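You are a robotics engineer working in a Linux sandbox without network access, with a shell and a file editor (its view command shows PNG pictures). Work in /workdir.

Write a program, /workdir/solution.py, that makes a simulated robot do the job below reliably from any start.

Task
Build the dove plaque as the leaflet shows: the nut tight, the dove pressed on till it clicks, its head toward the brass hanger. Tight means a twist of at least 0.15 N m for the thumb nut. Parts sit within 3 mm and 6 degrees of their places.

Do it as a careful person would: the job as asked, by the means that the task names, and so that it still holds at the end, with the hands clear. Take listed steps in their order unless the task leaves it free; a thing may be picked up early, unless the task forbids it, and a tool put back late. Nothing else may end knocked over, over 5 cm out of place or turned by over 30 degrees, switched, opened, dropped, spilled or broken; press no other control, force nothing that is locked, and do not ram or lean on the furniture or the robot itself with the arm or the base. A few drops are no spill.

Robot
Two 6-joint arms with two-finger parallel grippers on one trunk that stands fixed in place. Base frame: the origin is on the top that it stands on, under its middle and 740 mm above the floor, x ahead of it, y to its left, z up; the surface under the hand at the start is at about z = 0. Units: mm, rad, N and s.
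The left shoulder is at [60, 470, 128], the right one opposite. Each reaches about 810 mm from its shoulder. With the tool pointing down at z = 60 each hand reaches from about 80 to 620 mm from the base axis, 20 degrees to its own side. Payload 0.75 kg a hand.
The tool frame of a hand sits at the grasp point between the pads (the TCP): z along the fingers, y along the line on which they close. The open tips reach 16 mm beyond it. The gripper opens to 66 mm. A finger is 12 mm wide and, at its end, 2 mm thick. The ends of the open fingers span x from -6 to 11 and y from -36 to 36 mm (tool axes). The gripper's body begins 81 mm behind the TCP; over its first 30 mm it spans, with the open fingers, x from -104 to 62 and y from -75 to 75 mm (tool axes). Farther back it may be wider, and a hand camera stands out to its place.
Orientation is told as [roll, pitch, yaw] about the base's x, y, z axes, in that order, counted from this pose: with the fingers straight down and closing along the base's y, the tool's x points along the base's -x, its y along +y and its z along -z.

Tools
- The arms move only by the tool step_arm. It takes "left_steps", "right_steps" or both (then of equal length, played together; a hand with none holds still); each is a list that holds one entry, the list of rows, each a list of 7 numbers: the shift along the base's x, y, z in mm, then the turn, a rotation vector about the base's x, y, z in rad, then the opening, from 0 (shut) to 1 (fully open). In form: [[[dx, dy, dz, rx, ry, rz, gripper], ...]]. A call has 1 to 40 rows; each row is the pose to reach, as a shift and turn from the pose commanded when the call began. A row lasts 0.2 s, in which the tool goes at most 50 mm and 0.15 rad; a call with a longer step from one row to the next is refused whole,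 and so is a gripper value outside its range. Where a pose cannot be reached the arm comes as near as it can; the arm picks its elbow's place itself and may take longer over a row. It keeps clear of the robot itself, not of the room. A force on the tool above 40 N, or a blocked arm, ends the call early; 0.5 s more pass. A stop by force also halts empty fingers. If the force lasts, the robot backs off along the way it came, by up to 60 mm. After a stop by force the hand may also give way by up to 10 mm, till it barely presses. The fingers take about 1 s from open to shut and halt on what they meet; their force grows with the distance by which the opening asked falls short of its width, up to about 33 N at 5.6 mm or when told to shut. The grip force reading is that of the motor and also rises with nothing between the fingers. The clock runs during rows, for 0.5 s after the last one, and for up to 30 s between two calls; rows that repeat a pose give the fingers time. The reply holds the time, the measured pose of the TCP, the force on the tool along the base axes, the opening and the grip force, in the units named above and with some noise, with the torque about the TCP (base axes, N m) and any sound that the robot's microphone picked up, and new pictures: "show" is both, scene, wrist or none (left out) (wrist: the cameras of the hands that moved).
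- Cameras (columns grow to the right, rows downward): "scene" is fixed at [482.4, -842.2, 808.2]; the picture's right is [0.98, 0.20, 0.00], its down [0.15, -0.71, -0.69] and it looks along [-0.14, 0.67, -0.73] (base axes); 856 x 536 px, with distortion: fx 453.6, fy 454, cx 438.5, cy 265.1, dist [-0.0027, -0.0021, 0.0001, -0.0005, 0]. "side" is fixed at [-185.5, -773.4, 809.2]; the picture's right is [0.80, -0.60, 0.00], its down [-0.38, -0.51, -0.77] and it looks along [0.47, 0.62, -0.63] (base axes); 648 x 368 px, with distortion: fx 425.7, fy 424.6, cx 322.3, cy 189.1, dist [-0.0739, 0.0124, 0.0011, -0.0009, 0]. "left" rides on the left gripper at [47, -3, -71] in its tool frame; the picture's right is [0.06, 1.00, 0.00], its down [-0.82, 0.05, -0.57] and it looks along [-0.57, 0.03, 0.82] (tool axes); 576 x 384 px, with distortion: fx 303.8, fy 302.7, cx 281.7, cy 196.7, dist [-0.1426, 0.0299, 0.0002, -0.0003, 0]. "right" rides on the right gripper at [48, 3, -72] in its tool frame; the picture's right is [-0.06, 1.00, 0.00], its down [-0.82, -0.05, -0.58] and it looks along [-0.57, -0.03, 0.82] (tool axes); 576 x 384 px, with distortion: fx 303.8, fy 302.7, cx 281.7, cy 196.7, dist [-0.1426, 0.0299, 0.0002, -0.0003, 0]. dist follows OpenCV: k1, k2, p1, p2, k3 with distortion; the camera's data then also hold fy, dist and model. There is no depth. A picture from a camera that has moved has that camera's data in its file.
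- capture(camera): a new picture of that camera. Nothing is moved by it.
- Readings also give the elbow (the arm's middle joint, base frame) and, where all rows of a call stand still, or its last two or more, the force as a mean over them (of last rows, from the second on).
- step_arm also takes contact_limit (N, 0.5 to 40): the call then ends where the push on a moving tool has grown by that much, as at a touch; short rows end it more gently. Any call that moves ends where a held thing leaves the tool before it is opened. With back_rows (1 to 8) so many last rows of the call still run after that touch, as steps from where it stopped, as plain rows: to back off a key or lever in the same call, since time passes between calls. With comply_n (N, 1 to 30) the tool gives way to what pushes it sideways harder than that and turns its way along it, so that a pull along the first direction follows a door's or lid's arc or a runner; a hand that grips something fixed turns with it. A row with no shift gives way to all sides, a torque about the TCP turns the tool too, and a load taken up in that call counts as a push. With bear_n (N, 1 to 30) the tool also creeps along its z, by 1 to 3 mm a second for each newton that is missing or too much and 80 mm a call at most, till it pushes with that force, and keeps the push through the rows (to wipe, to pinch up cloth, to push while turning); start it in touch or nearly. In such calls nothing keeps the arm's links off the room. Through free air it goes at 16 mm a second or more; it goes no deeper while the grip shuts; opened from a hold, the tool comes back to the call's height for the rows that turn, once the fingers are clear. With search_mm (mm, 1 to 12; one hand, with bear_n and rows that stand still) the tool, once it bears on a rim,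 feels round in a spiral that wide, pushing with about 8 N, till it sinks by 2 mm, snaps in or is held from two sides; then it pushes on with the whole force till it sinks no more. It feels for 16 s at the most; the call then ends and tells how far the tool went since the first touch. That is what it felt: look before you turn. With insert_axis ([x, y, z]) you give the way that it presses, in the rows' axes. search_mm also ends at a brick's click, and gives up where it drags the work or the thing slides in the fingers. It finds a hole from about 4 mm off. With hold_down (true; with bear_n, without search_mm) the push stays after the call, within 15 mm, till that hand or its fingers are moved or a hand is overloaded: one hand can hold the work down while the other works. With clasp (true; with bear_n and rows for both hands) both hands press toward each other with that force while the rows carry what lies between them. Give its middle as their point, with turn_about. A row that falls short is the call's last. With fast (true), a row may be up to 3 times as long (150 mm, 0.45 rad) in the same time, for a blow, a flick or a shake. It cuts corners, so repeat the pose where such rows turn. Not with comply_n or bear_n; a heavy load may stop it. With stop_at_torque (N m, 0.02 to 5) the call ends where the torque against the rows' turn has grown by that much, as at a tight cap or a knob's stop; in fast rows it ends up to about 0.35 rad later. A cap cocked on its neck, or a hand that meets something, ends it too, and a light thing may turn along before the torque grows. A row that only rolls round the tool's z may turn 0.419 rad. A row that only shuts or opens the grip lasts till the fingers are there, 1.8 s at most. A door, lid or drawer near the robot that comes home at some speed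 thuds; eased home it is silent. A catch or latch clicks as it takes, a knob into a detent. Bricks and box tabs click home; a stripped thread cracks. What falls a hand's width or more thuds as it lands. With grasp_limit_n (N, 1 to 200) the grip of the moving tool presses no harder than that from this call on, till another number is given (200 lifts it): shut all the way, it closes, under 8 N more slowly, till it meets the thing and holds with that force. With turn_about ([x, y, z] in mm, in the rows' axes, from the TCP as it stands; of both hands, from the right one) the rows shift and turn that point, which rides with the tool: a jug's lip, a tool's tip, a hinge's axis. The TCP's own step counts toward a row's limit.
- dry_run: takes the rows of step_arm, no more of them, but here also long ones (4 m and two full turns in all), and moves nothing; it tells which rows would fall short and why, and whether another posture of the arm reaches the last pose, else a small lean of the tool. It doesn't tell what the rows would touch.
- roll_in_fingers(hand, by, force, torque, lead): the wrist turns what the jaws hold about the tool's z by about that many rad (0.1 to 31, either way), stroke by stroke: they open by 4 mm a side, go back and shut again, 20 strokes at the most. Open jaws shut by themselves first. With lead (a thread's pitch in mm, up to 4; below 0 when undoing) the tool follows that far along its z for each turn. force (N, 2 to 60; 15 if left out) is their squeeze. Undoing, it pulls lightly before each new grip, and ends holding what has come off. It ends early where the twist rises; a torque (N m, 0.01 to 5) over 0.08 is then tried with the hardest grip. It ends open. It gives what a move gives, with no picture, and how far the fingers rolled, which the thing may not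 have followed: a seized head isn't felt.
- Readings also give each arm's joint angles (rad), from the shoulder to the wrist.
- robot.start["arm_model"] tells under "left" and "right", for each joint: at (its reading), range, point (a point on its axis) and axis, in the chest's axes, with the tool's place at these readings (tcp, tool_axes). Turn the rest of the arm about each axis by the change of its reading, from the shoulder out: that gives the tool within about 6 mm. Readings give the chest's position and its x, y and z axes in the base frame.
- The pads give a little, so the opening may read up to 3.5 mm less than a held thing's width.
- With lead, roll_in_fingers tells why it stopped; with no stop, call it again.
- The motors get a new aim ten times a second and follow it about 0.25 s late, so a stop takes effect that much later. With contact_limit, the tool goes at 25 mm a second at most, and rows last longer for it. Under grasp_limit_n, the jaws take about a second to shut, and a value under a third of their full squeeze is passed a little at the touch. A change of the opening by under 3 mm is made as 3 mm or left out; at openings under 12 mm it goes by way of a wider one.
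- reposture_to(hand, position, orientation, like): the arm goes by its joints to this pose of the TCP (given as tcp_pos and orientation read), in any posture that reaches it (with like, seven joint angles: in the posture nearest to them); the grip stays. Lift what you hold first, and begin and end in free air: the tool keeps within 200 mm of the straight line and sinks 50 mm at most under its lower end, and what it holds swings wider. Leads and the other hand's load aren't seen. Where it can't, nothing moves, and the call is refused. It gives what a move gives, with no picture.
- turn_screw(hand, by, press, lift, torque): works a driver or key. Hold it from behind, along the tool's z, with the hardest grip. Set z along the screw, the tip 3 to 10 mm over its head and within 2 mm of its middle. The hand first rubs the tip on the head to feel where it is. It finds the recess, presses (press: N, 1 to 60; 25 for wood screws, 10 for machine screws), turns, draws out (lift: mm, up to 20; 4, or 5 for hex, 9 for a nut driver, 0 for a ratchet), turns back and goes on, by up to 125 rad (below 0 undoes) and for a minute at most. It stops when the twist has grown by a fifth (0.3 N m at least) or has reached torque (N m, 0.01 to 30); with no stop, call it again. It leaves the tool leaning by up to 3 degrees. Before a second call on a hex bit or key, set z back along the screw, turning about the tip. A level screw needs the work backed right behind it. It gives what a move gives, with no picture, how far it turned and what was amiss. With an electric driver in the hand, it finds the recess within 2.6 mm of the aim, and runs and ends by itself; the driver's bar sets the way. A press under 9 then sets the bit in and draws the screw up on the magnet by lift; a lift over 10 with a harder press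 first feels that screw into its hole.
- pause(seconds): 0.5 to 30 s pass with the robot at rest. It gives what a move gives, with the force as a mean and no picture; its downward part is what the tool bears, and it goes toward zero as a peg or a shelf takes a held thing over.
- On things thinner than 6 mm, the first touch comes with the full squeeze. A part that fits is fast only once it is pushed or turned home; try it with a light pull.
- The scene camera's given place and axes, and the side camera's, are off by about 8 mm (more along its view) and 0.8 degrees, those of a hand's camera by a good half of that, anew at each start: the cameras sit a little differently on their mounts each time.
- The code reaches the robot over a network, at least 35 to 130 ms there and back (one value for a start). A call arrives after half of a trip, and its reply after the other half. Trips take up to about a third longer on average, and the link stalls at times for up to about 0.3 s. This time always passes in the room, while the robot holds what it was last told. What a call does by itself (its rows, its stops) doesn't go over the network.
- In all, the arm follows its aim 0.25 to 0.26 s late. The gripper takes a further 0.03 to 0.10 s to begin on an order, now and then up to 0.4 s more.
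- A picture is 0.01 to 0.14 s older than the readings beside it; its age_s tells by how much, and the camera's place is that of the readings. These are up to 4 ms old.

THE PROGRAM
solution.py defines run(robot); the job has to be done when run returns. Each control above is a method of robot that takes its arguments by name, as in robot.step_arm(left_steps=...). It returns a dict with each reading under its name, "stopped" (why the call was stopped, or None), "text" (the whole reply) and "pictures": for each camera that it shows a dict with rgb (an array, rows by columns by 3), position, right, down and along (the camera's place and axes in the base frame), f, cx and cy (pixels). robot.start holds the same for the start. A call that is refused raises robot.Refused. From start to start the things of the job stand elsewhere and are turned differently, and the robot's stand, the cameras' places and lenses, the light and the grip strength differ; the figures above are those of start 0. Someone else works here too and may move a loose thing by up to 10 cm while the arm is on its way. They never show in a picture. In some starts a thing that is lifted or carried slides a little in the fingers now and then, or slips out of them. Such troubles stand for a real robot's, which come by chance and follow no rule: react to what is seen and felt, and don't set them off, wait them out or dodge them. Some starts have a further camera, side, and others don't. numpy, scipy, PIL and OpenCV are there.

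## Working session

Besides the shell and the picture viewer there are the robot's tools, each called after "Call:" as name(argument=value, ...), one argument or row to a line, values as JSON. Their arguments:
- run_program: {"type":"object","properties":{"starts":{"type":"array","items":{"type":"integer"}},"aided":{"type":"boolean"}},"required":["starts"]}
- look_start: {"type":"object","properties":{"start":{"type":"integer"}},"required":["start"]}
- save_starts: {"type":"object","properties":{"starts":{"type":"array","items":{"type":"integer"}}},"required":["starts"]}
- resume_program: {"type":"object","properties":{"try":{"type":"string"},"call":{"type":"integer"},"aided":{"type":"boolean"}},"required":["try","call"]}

Start 0 reads:
clock: 0.0
left_tcp_pos: [309.3, 282.2, 311.8]
left_orientation: [0.007, 0.005, 0.0]
left_contact_force: [-0.1, 0.6, 0.1]
left_moment: [0.03, 0.03, -0.01]
left_finger_gap: 65.9
left_gripper_force: 0.1
left_joint angles: [0.646, -0.117, 0.0, 1.422, -0.002, 1.845, 0.644]
left_elbow: [79.1, 454.9, 433.1]
right_tcp_pos: [285.8, -48.0, 209.4]
right_orientation: [-0.014, 0.007, 0.0]
right_contact_force: [-0.3, -0.2, 0.1]
right_moment: [-0.04, 0.03, -0.01]
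right_finger_gap: 65.9
right_gripper_force: 0.1
right_joint angles: [1.079, 0.45, 0.0, 0.997, 0.0, 1.709, 1.079]
right_elbow: [147.0, -308.1, 372.0]
chest position: [-0.1, -0.1, 128.0]
chest axes: [[1.0, -0.0002, 0.0], [0.0002, 1.0, 0.0], [0.0, 0.0, 1.0]]
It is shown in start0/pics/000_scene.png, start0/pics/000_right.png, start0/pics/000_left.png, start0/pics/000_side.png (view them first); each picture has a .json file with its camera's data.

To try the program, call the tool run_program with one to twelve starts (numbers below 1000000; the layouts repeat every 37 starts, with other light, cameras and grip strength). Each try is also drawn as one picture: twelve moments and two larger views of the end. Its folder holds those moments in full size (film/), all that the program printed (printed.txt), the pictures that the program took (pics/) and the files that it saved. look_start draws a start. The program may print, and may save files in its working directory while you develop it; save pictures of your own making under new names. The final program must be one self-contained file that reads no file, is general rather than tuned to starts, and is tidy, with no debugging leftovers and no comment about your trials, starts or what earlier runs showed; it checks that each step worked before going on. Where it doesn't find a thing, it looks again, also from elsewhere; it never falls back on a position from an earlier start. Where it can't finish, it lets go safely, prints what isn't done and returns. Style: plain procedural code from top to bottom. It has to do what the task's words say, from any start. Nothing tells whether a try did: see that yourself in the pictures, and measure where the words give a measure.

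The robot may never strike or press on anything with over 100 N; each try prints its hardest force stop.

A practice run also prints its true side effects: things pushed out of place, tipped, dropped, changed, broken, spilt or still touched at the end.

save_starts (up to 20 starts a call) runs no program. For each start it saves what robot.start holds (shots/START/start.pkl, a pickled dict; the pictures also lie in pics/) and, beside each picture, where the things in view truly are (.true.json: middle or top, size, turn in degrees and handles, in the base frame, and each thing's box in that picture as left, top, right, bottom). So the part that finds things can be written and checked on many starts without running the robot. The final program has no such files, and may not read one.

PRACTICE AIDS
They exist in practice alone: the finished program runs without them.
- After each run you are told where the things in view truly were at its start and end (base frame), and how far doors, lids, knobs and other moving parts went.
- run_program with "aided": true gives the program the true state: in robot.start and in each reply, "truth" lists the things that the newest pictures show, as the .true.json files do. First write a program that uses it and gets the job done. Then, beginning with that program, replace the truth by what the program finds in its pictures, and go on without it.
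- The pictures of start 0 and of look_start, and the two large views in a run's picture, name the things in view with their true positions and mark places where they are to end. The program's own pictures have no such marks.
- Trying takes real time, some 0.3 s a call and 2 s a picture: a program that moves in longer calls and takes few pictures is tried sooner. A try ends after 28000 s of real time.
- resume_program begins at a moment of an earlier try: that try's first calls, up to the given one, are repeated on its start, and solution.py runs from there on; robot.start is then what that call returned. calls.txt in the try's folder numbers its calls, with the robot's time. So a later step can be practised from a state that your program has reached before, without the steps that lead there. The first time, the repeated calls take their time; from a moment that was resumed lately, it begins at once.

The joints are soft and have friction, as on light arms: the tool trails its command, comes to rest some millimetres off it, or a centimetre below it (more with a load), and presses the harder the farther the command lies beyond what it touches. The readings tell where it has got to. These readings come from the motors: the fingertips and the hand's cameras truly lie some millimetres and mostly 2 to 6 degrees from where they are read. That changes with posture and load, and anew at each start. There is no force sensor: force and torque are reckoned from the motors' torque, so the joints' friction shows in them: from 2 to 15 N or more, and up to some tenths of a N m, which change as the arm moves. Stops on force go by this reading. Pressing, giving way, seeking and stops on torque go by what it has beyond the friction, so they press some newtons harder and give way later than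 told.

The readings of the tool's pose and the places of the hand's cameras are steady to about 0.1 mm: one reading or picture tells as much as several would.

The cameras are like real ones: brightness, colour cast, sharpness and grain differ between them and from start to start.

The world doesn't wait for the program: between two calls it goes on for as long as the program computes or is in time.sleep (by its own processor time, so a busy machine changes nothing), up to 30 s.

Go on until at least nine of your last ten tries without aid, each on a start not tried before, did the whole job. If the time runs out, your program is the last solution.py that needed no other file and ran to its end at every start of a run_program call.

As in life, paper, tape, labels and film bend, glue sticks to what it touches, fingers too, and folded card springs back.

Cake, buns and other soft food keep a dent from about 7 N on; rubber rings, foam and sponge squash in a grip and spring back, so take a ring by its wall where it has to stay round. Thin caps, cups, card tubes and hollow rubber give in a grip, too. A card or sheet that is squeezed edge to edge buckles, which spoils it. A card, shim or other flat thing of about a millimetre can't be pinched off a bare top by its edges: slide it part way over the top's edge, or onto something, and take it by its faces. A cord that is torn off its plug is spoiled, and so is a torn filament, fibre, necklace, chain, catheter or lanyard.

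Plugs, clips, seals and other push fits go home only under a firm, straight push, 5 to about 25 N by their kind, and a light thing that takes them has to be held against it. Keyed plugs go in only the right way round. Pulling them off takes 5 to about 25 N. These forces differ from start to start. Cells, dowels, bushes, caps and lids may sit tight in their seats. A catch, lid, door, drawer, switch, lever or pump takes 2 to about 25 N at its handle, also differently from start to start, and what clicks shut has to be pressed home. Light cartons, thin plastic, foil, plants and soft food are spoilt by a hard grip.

```bash
cd /workdir; ls -laR . | head -50; for f in start0/pics/*.json; do echo $f; cat $f; echo; done; nproc; python3 -c "import cv2, scipy, numpy; print(cv2.__version__, scipy.__version__, numpy.__version__)"
```

```text
.:
total 16
drwxr-xr-x  4 agent agent 4096 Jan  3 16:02 .
drwxr-xr-x 22 root  root  4096 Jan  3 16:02 ..
drwxr-xr-x  2 agent agent 4096 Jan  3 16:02 pics
drwxr-xr-x  3 agent agent 4096 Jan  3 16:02 start0

./pics:
total 8
drwxr-xr-x 2 agent agent 4096 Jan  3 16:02 .
drwxr-xr-x 4 agent agent 4096 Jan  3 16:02 ..

./start0:
total 12
drwxr-xr-x 3 agent agent 4096 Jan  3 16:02 .
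drwxr-xr-x 4 agent agent 4096 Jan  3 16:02 ..
drwxr-xr-x 2 agent agent 4096 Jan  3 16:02 pics

./start0/pics:
total 1672
drwxr-xr-x 2 agent agent   4096 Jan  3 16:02 .
drwxr-xr-x 3 agent agent   4096 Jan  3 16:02 ..
-rw-r--r-- 1 agent agent    273 Jan  1  1970 000_left.json
-rw-r--r-- 1 agent agent 298078 Jan  1  1970 000_left.png
-rw-r--r-- 1 agent agent    274 Jan  1  1970 000_right.json
-rw-r--r-- 1 agent agent 304560 Jan  1  1970 000_right.png
-rw-r--r-- 1 agent agent    274 Jan  1  1970 000_scene.json
-rw-r--r-- 1 agent agent 739698 Jan  1  1970 000_scene.png
-rw-r--r-- 1 agent agent    273 Jan  1  1970 000_side.json
-rw-r--r-- 1 agent agent 337275 Jan  1  1970 000_side.png
start0/pics/000_left.json
{"position": [262.3, 280.2, 383.8], "right": [-0.059, 0.9982, 0.0069], "down": [0.8201, 0.0445, 0.5704], "along": [0.5691, 0.0393, -0.8213], "f": 303.8, "cx": 281.7, "cy": 196.7, "fy": 302.7, "dist": [-0.1426, 0.0299, 0.0002, -0.0003, 0], "model": "radial", "age_s": 0.032}
start0/pics/000_right.json
{"position": [239.5, -42.5, 280.9], "right": [0.0598, 0.9981, -0.0134], "down": [0.8211, -0.0415, 0.5692], "along": [0.5677, -0.045, -0.822], "f": 303.8, "cx": 281.7, "cy": 196.7, "fy": 302.7, "dist": [-0.1426, 0.0299, 0.0002, -0.0003, 0], "model": "radial", "age_s": 0.033}
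start0/pics/000_scene.json
{"position": [482.4, -842.2, 808.2], "right": [0.9793, 0.2023, 0.0], "down": [0.1468, -0.7107, -0.688], "along": [-0.1392, 0.6738, -0.7257], "f": 453.6, "cx": 438.5, "cy": 265.1, "fy": 454.0, "dist": [-0.0027, -0.0021, 0.0001, -0.0005, 0], "model": "radial", "age_s": 0.064}
start0/pics/000_side.json
{"position": [-185.5, -773.4, 809.2], "right": [0.797, -0.604, 0.0], "down": [-0.3827, -0.505, -0.7736], "along": [0.4673, 0.6166, -0.6336], "f": 425.7, "cx": 322.3, "cy": 189.1, "fy": 424.6, "dist": [-0.0739, 0.0124, 0.0011, -0.0009, 0], "model": "radial", "age_s": 0.068}
2
4.12.0 1.16.1 2.3.5
```

View /workdir/start0/pics/000_scene.png

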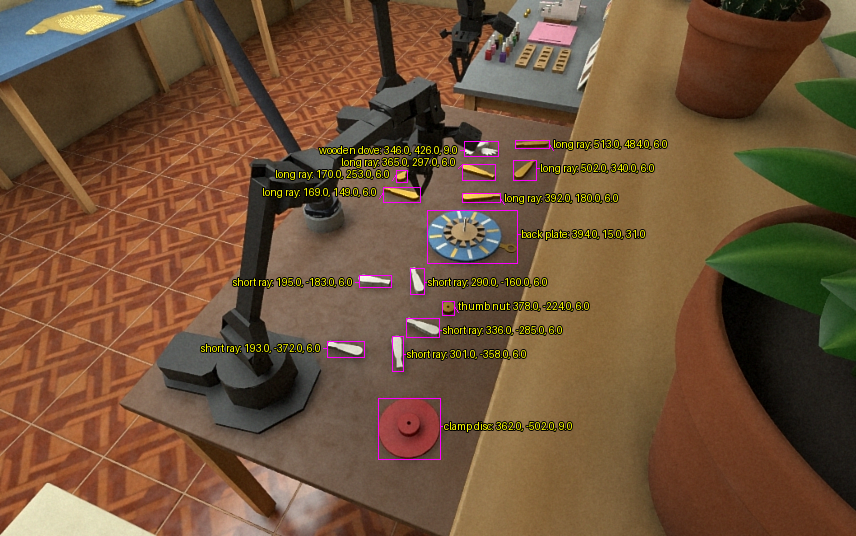

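View /workdir/start0/pics/000_right.png

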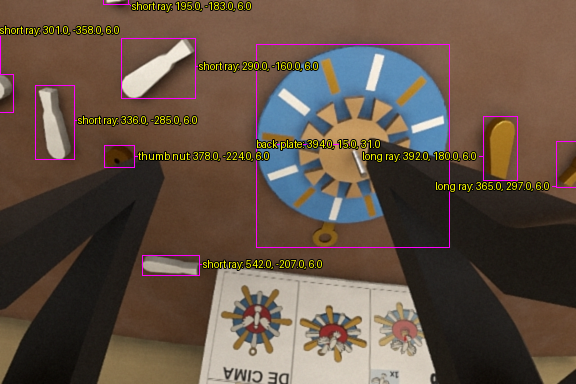

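View /workdir/start0/pics/000_left.png

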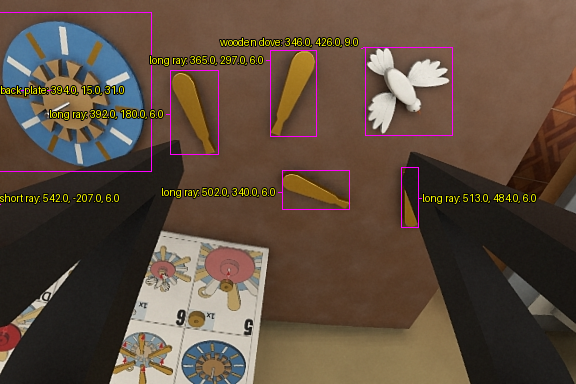

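View /workdir/start0/pics/000_side.png

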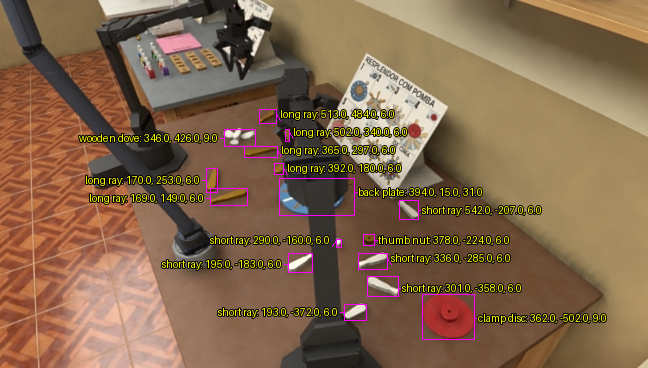

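Call:
save_starts(
  starts=[0,1,2,3,4,5,6,7,8,9,10,11,12,13,14,15,16,17,18,19],
)

```text
shots/0: start.pkl, pics/000_scene.true.json, pics/000_right.true.json, pics/000_left.true.json, pics/000_side.true.json
shots/1: start.pkl, pics/000_scene.true.json, pics/000_right.true.json, pics/000_left.true.json, pics/000_side.true.json
shots/2: start.pkl, pics/000_scene.true.json, pics/000_right.true.json, pics/000_left.true.json, pics/000_side.true.json
shots/3: start.pkl, pics/000_scene.true.json, pics/000_right.true.json, pics/000_left.true.json, pics/000_side.true.json
shots/4: start.pkl, pics/000_scene.true.json, pics/000_right.true.json, pics/000_left.true.json, pics/000_side.true.json
shots/5: start.pkl, pics/000_scene.true.json, pics/000_right.true.json, pics/000_left.true.json, pics/000_side.true.json
shots/6: start.pkl, pics/000_scene.true.json, pics/000_right.true.json, pics/000_left.true.json, pics/000_side.true.json
shots/7: start.pkl, pics/000_scene.true.json, pics/000_right.true.json, pics/000_left.true.json, pics/000_side.true.json
shots/8: start.pkl, pics/000_scene.true.json, pics/000_right.true.json, pics/000_left.true.json, pics/000_side.true.json
shots/9: start.pkl, pics/000_scene.true.json, pics/000_right.true.json, pics/000_left.true.json, pics/000_side.true.json
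shots/10: start.pkl, pics/000_scene.true.json, pics/000_right.true.json, pics/000_left.true.json, pics/000_side.true.json
shots/11: start.pkl, pics/000_scene.true.json, pics/000_right.true.json, pics/000_left.true.json, pics/000_side.true.json
shots/12: start.pkl, pics/000_scene.true.json, pics/000_right.true.json, pics/000_left.true.json, pics/000_side.true.json
shots/13: start.pkl, pics/000_scene.true.json, pics/000_right.true.json, pics/000_left.true.json, pics/000_side.true.json
shots/14: start.pkl, pics/000_scene.true.json, pics/000_right.true.json, pics/000_left.true.json, pics/000_side.true.json
shots/15: start.pkl, pics/000_scene.true.json, pics/000_right.true.json, pics/000_left.true.json, pics/000_side.true.json
shots/16: start.pkl, pics/000_scene.true.json, pics/000_right.true.json, pics/000_left.true.json, pics/000_side.true.json
shots/17: start.pkl, pics/000_scene.true.json, pics/000_right.true.json, pics/000_left.true.json, pics/000_side.true.json
shots/18: start.pkl, pics/000_scene.true.json, pics/000_right.true.json, pics/000_left.true.json, pics/000_side.true.json
shots/19: start.pkl, pics/000_scene.true.json, pics/000_right.true.json, pics/000_left.true.json, pics/000_side.true.json
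```

Call:
save_starts(
  starts=[20,21,22,23,24,25,26,27,28,29,30,31,32,33,34,35,36],
)

```text
shots/20: start.pkl, pics/000_scene.true.json, pics/000_right.true.json, pics/000_left.true.json, pics/000_side.true.json
shots/21: start.pkl, pics/000_scene.true.json, pics/000_right.true.json, pics/000_left.true.json, pics/000_side.true.json
shots/22: start.pkl, pics/000_scene.true.json, pics/000_right.true.json, pics/000_left.true.json, pics/000_side.true.json
shots/23: start.pkl, pics/000_scene.true.json, pics/000_right.true.json, pics/000_left.true.json, pics/000_side.true.json
shots/24: start.pkl, pics/000_scene.true.json, pics/000_right.true.json, pics/000_left.true.json, pics/000_side.true.json
shots/25: start.pkl, pics/000_scene.true.json, pics/000_right.true.json, pics/000_left.true.json, pics/000_side.true.json
shots/26: start.pkl, pics/000_scene.true.json, pics/000_right.true.json, pics/000_left.true.json, pics/000_side.true.json
shots/27: start.pkl, pics/000_scene.true.json, pics/000_right.true.json, pics/000_left.true.json, pics/000_side.true.json
shots/28: start.pkl, pics/000_scene.true.json, pics/000_right.true.json, pics/000_left.true.json, pics/000_side.true.json
shots/29: start.pkl, pics/000_scene.true.json, pics/000_right.true.json, pics/000_left.true.json, pics/000_side.true.json
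shots/30: start.pkl, pics/000_scene.true.json, pics/000_right.true.json, pics/000_left.true.json, pics/000_side.true.json
shots/31: start.pkl, pics/000_scene.true.json, pics/000_right.true.json, pics/000_left.true.json, pics/000_side.true.json
shots/32: start.pkl, pics/000_scene.true.json, pics/000_right.true.json, pics/000_left.true.json, pics/000_side.true.json
shots/33: start.pkl, pics/000_scene.true.json, pics/000_right.true.json, pics/000_left.true.json, pics/000_side.true.json
shots/34: start.pkl, pics/000_scene.true.json, pics/000_right.true.json, pics/000_left.true.json, pics/000_side.true.json
shots/35: start.pkl, pics/000_scene.true.json, pics/000_right.true.json, pics/000_left.true.json, pics/000_side.true.json
shots/36: start.pkl, pics/000_scene.true.json, pics/000_right.true.json, pics/000_left.true.json, pics/000_side.true.json
```

```bash
cd /workdir; ls shots/0 shots/0/pics; cat shots/0/pics/000_scene.true.json; echo; python3 -c "
import pickle
d=pickle.load(open('shots/0/start.pkl','rb'))
for k,v in d.items():
    if k=='pictures':
        for c,p in v.items(): print(c,{a:(b.shape if a=='rgb' else b) for a,b in p.items()})
    else: print(k,v)
"
```

```text
shots/0:
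pics
start.pkl

shots/0/pics:
000_left.json
000_left.png
000_left.true.json
000_right.json
000_right.png
000_right.true.json
000_scene.json
000_scene.png
000_scene.true.json
000_side.json
000_side.png
000_side.true.json
{"time_s": 0.0, "things": [{"name": "back plate", "centre": [394.0, 15.0, 31.0], "size": [190.0, 234.0, 61.0], "yaw": -100.0, "tilt": 0, "foot_top_z": [0.0, 61.0], "box": [427, 210, 517, 263]}, {"name": "long ray", "centre": [169.0, 149.0, 6.0], "size": [107.0, 27.0, 12.0], "yaw": -10.0, "tilt": 0, "foot_top_z": [0.0, 12.0], "box": [383, 187, 420, 202]}, {"name": "long ray", "centre": [513.0, 484.0, 6.0], "size": [107.0, 27.0, 12.0], "yaw": 20.0, "tilt": 0, "foot_top_z": [0.0, 12.0], "box": [515, 140, 549, 148]}, {"name": "long ray", "centre": [170.0, 253.0, 6.0], "size": [107.0, 27.0, 12.0], "yaw": -124.0, "tilt": 0, "foot_top_z": [0.0, 12.0], "box": [396, 170, 407, 182]}, {"name": "long ray", "centre": [392.0, 180.0, 6.0], "size": [107.0, 27.0, 12.0], "yaw": -164.0, "tilt": 0, "foot_top_z": [0.0, 12.0], "box": [462, 193, 500, 202]}, {"name": "long ray", "centre": [365.0, 297.0, 6.0], "size": [107.0, 27.0, 12.0], "yaw": 161.0, "tilt": 0, "foot_top_z": [0.0, 12.0], "box": [462, 164, 495, 180]}, {"name": "long ray", "centre": [502.0, 340.0, 6.0], "size": [107.0, 27.0, 12.0], "yaw": -115.0, "tilt": 0, "foot_top_z": [0.0, 12.0], "box": [513, 160, 536, 180]}, {"name": "short ray", "centre": [336.0, -285.0, 6.0], "size": [75.0, 21.0, 12.0], "yaw": -13.0, "tilt": 0, "foot_top_z": [0.0, 12.0], "box": [406, 318, 439, 337]}, {"name": "short ray", "centre": [290.0, -160.0, 6.0], "size": [75.0, 21.0, 12.0], "yaw": -61.0, "tilt": 0, "foot_top_z": [0.0, 12.0], "box": [410, 268, 424, 294]}, {"name": "short ray", "centre": [195.0, -183.0, 6.0], "size": [75.0, 21.0, 12.0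], "yaw": -179.0, "tilt": 0, "foot_top_z": [0.0, 12.0], "box": [359, 275, 391, 287]}, {"name": "short ray", "centre": [301.0, -358.0, 6.0], "size": [75.0, 21.0, 12.0], "yaw": 112.0, "tilt": 0, "foot_top_z": [0.0, 12.0], "box": [392, 336, 403, 371]}, {"name": "short ray", "centre": [542.0, -207.0, 6.0], "size": [75.0, 21.0, 12.0], "yaw": -98.0, "tilt": 0, "foot_top_z": [0.0, 12.0]}, {"name": "short ray", "centre": [193.0, -372.0, 6.0], "size": [75.0, 21.0, 12.0], "yaw": -4.0, "tilt": 0, "foot_top_z": [0.0, 12.0], "box": [327, 341, 364, 357]}, {"name": "clamp disc", "centre": [362.0, -502.0, 9.0], "size": [108.0, 108.0, 18.0], "yaw": -45.0, "tilt": 0, "foot_top_z": [0.0, 18.0], "box": [378, 398, 440, 459]}, {"name": "thumb nut", "centre": [378.0, -224.0, 6.0], "size": [28.0, 28.0, 11.0], "yaw": -165.0, "tilt": 0, "foot_top_z": [0.0, 11.0], "box": [442, 301, 454, 315]}, {"name": "wooden dove", "centre": [346.0, 426.0, 9.0], "size": [115.0, 101.0, 18.0], "yaw": -44.0, "tilt": 0, "foot_top_z": [0.0, 19.0], "box": [464, 141, 498, 156]}]}
stopped None
text clock: 0.0
left_tcp_pos: [309.3, 282.2, 311.8]
left_orientation: [0.007, 0.005, 0.0]
left_contact_force: [-0.1, 0.6, 0.1]
left_moment: [0.03, 0.03, -0.01]
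left_finger_gap: 65.9
left_gripper_force: 0.1
left_joint angles: [0.646, -0.117, 0.0, 1.422, -0.002, 1.845, 0.644]
left_elbow: [79.1, 454.9, 433.1]
right_tcp_pos: [285.8, -48.0, 209.4]
right_orientation: [-0.014, 0.007, 0.0]
right_contact_force: [-0.3, -0.2, 0.1]
right_moment: [-0.04, 0.03, -0.01]
right_finger_gap: 65.9
right_gripper_force: 0.1
right_joint angles: [1.079, 0.45, 0.0, 0.997, 0.0, 1.709, 1.079]
right_elbow: [147.0, -308.1, 372.0]
chest position: [-0.1, -0.1, 128.0]
chest axes: [[1.0, -0.0002, 0.0], [0.0002, 1.0, 0.0], [0.0, 0.0, 1.0]]
clock 0.0
left_tcp_pos [309.3, 282.2, 311.8]
left_orientation [0.007, 0.005, 0.0]
left_contact_force [-0.1, 0.6, 0.1]
left_moment [0.03, 0.03, -0.01]
left_finger_gap 65.9
left_gripper_force 0.1
left_joint angles [0.646, -0.117, 0.0, 1.422, -0.002, 1.845, 0.644]
left_elbow [79.1, 454.9, 433.1]
right_tcp_pos [285.8, -48.0, 209.4]
right_orientation [-0.014, 0.007, 0.0]
right_contact_force [-0.3, -0.2, 0.1]
right_moment [-0.04, 0.03, -0.01]
right_finger_gap 65.9
right_gripper_force 0.1
right_joint angles [1.079, 0.45, 0.0, 0.997, 0.0, 1.709, 1.079]
right_elbow [147.0, -308.1, 372.0]
chest position [-0.1, -0.1, 128.0]
chest axes [[1.0, -0.0002, 0.0], [0.0002, 1.0, 0.0], [0.0, 0.0, 1.0]]
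scene {'position': array([ 482.4, -842.2,  808.2]), 'right': array([0.9793, 0.2023, 0.    ]), 'down': array([ 0.1468, -0.7107, -0.688 ]), 'along': array([-0.1392,  0.6738, -0.7257]), 'f': 453.6, 'cx': 438.5, 'cy': 265.1, 'fy': 454.0, 'dist': array([-0.0027, -0.0021,  0.0001, -0.0005,  0.    ]), 'model': 'radial', 'age_s': 0.064, 'rgb': (536, 856, 3)}
right {'position': array([239.5, -42.5, 280.9]), 'right': array([ 0.0598,  0.9981, -0.0134]), 'down': array([ 0.8211, -0.0415,  0.5692]), 'along': array([ 0.5677, -0.045 , -0.822 ]), 'f': 303.8, 'cx': 281.7, 'cy': 196.7, 'fy': 302.7, 'dist': array([-0.1426,  0.0299,  0.0002, -0.0003,  0.    ]), 'model': 'radial', 'age_s': 0.033, 'rgb': (384, 576, 3)}
left {'position': array([262.3, 280.2, 383.8]), 'right': array([-0.059 ,  0.9982,  0.0069]), 'down': array([0.8201, 0.0445, 0.5704]), 'along': array([ 0.5691,  0.0393, -0.8213]), 'f': 303.8, 'cx': 281.7, 'cy': 196.7, 'fy': 302.7, 'dist': array([-0.1426,  0.0299,  0.0002, -0.0003,  0.    ]), 'model': 'radial', 'age_s': 0.032, 'rgb': (384, 576, 3)}
side {'position': array([-185.5, -773.4,  809.2]), 'right': array([ 0.797, -0.604,  0.   ]), 'down': array([-0.3827, -0.505 , -0.7736]), 'along': array([ 0.4673,  0.6166, -0.6336]), 'f': 425.7, 'cx': 322.3, 'cy': 189.1, 'fy': 424.6, 'dist': array([-0.0739,  0.0124,  0.0011, -0.0009,  0.    ]), 'model': 'radial', 'age_s': 0.068, 'rgb': (368, 648, 3)}
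arm_model {'left': {'at': [0.64595, -0.11694, 0.0, 1.42314, -0.00157, 1.84411, 0.64403], 'range': [[-3.05433, 3.05433], [-1.81514, 1.22173], [0.0, 0.0], [0.03491, 3.10669], [-3.05433, 3.05433], [-1.8326, 2.19911], [-3.05433, 3.05433]], 'point': [[60.0, 470.0, -48.0], [60.0, 470.0, 0.0], [60.0, 470.0, 0.0], [79.3, 455.5, 304.9], [233.4, 339.3, 357.2], [310.5, 281.2, 383.4], [309.9, 281.9, 278.7]], 'axis': [[0.0, 0.0, -1.0], [0.6019, 0.7986, 0.0], [0.0, 0.0, 0.0], [0.6019, 0.7986, 0.0], [-0.7708, 0.5809, -0.2615], [0.6016, 0.7988, 0.0015], [0.006, -0.0064, 1.0]], 'slides': [False, False, False, False, False, False, False], 'tcp': [309.4, 282.5, 183.7], 'tool_axes': [[-1.0, 0.0005, 0.0053], [0.0006, 1.0, 0.0064], [-0.0053, 0.0064, -1.0]]}, 'right': {'at': [1.07931, 0.45047, 0.0, 0.99728, 0.00052, 1.7092, 1.07861], 'range': [[-3.05433, 3.05433], [-1.81514, 1.22173], [0.0, 0.0], [0.03491, 3.10669], [-3.05433, 3.05433], [-1.8326, 2.19911], [-3.05433, 3.05433]], 'point': [[60.0, -470.0, -48.0], [60.0, -470.0, 0.0], [60.0, -470.0, 0.0], [146.9, -307.6, 244.2], [240.6, -132.6, 268.7], [287.4, -45.1, 281.0], [286.7, -46.5, 176.3]], 'axis': [[0.0, 0.0, 1.0], [-0.8816, 0.4719, 0.0], [0.0, 0.0, 0.0], [-0.8816, 0.4719, 0.0], [0.4684, 0.875, 0.1228], [-0.8817, 0.4719, 0.0005], [-0.0076, -0.0132, -0.9999]], 'slides': [False, False, False, False, False, False, False], 'tcp': [286.0, -47.7, 81.3], 'tool_axes': [[-1.0, 0.0001, 0.0068], [0.0, 0.9999, -0.0132], [-0.0068, -0.0132, -0.9999]]}}
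```

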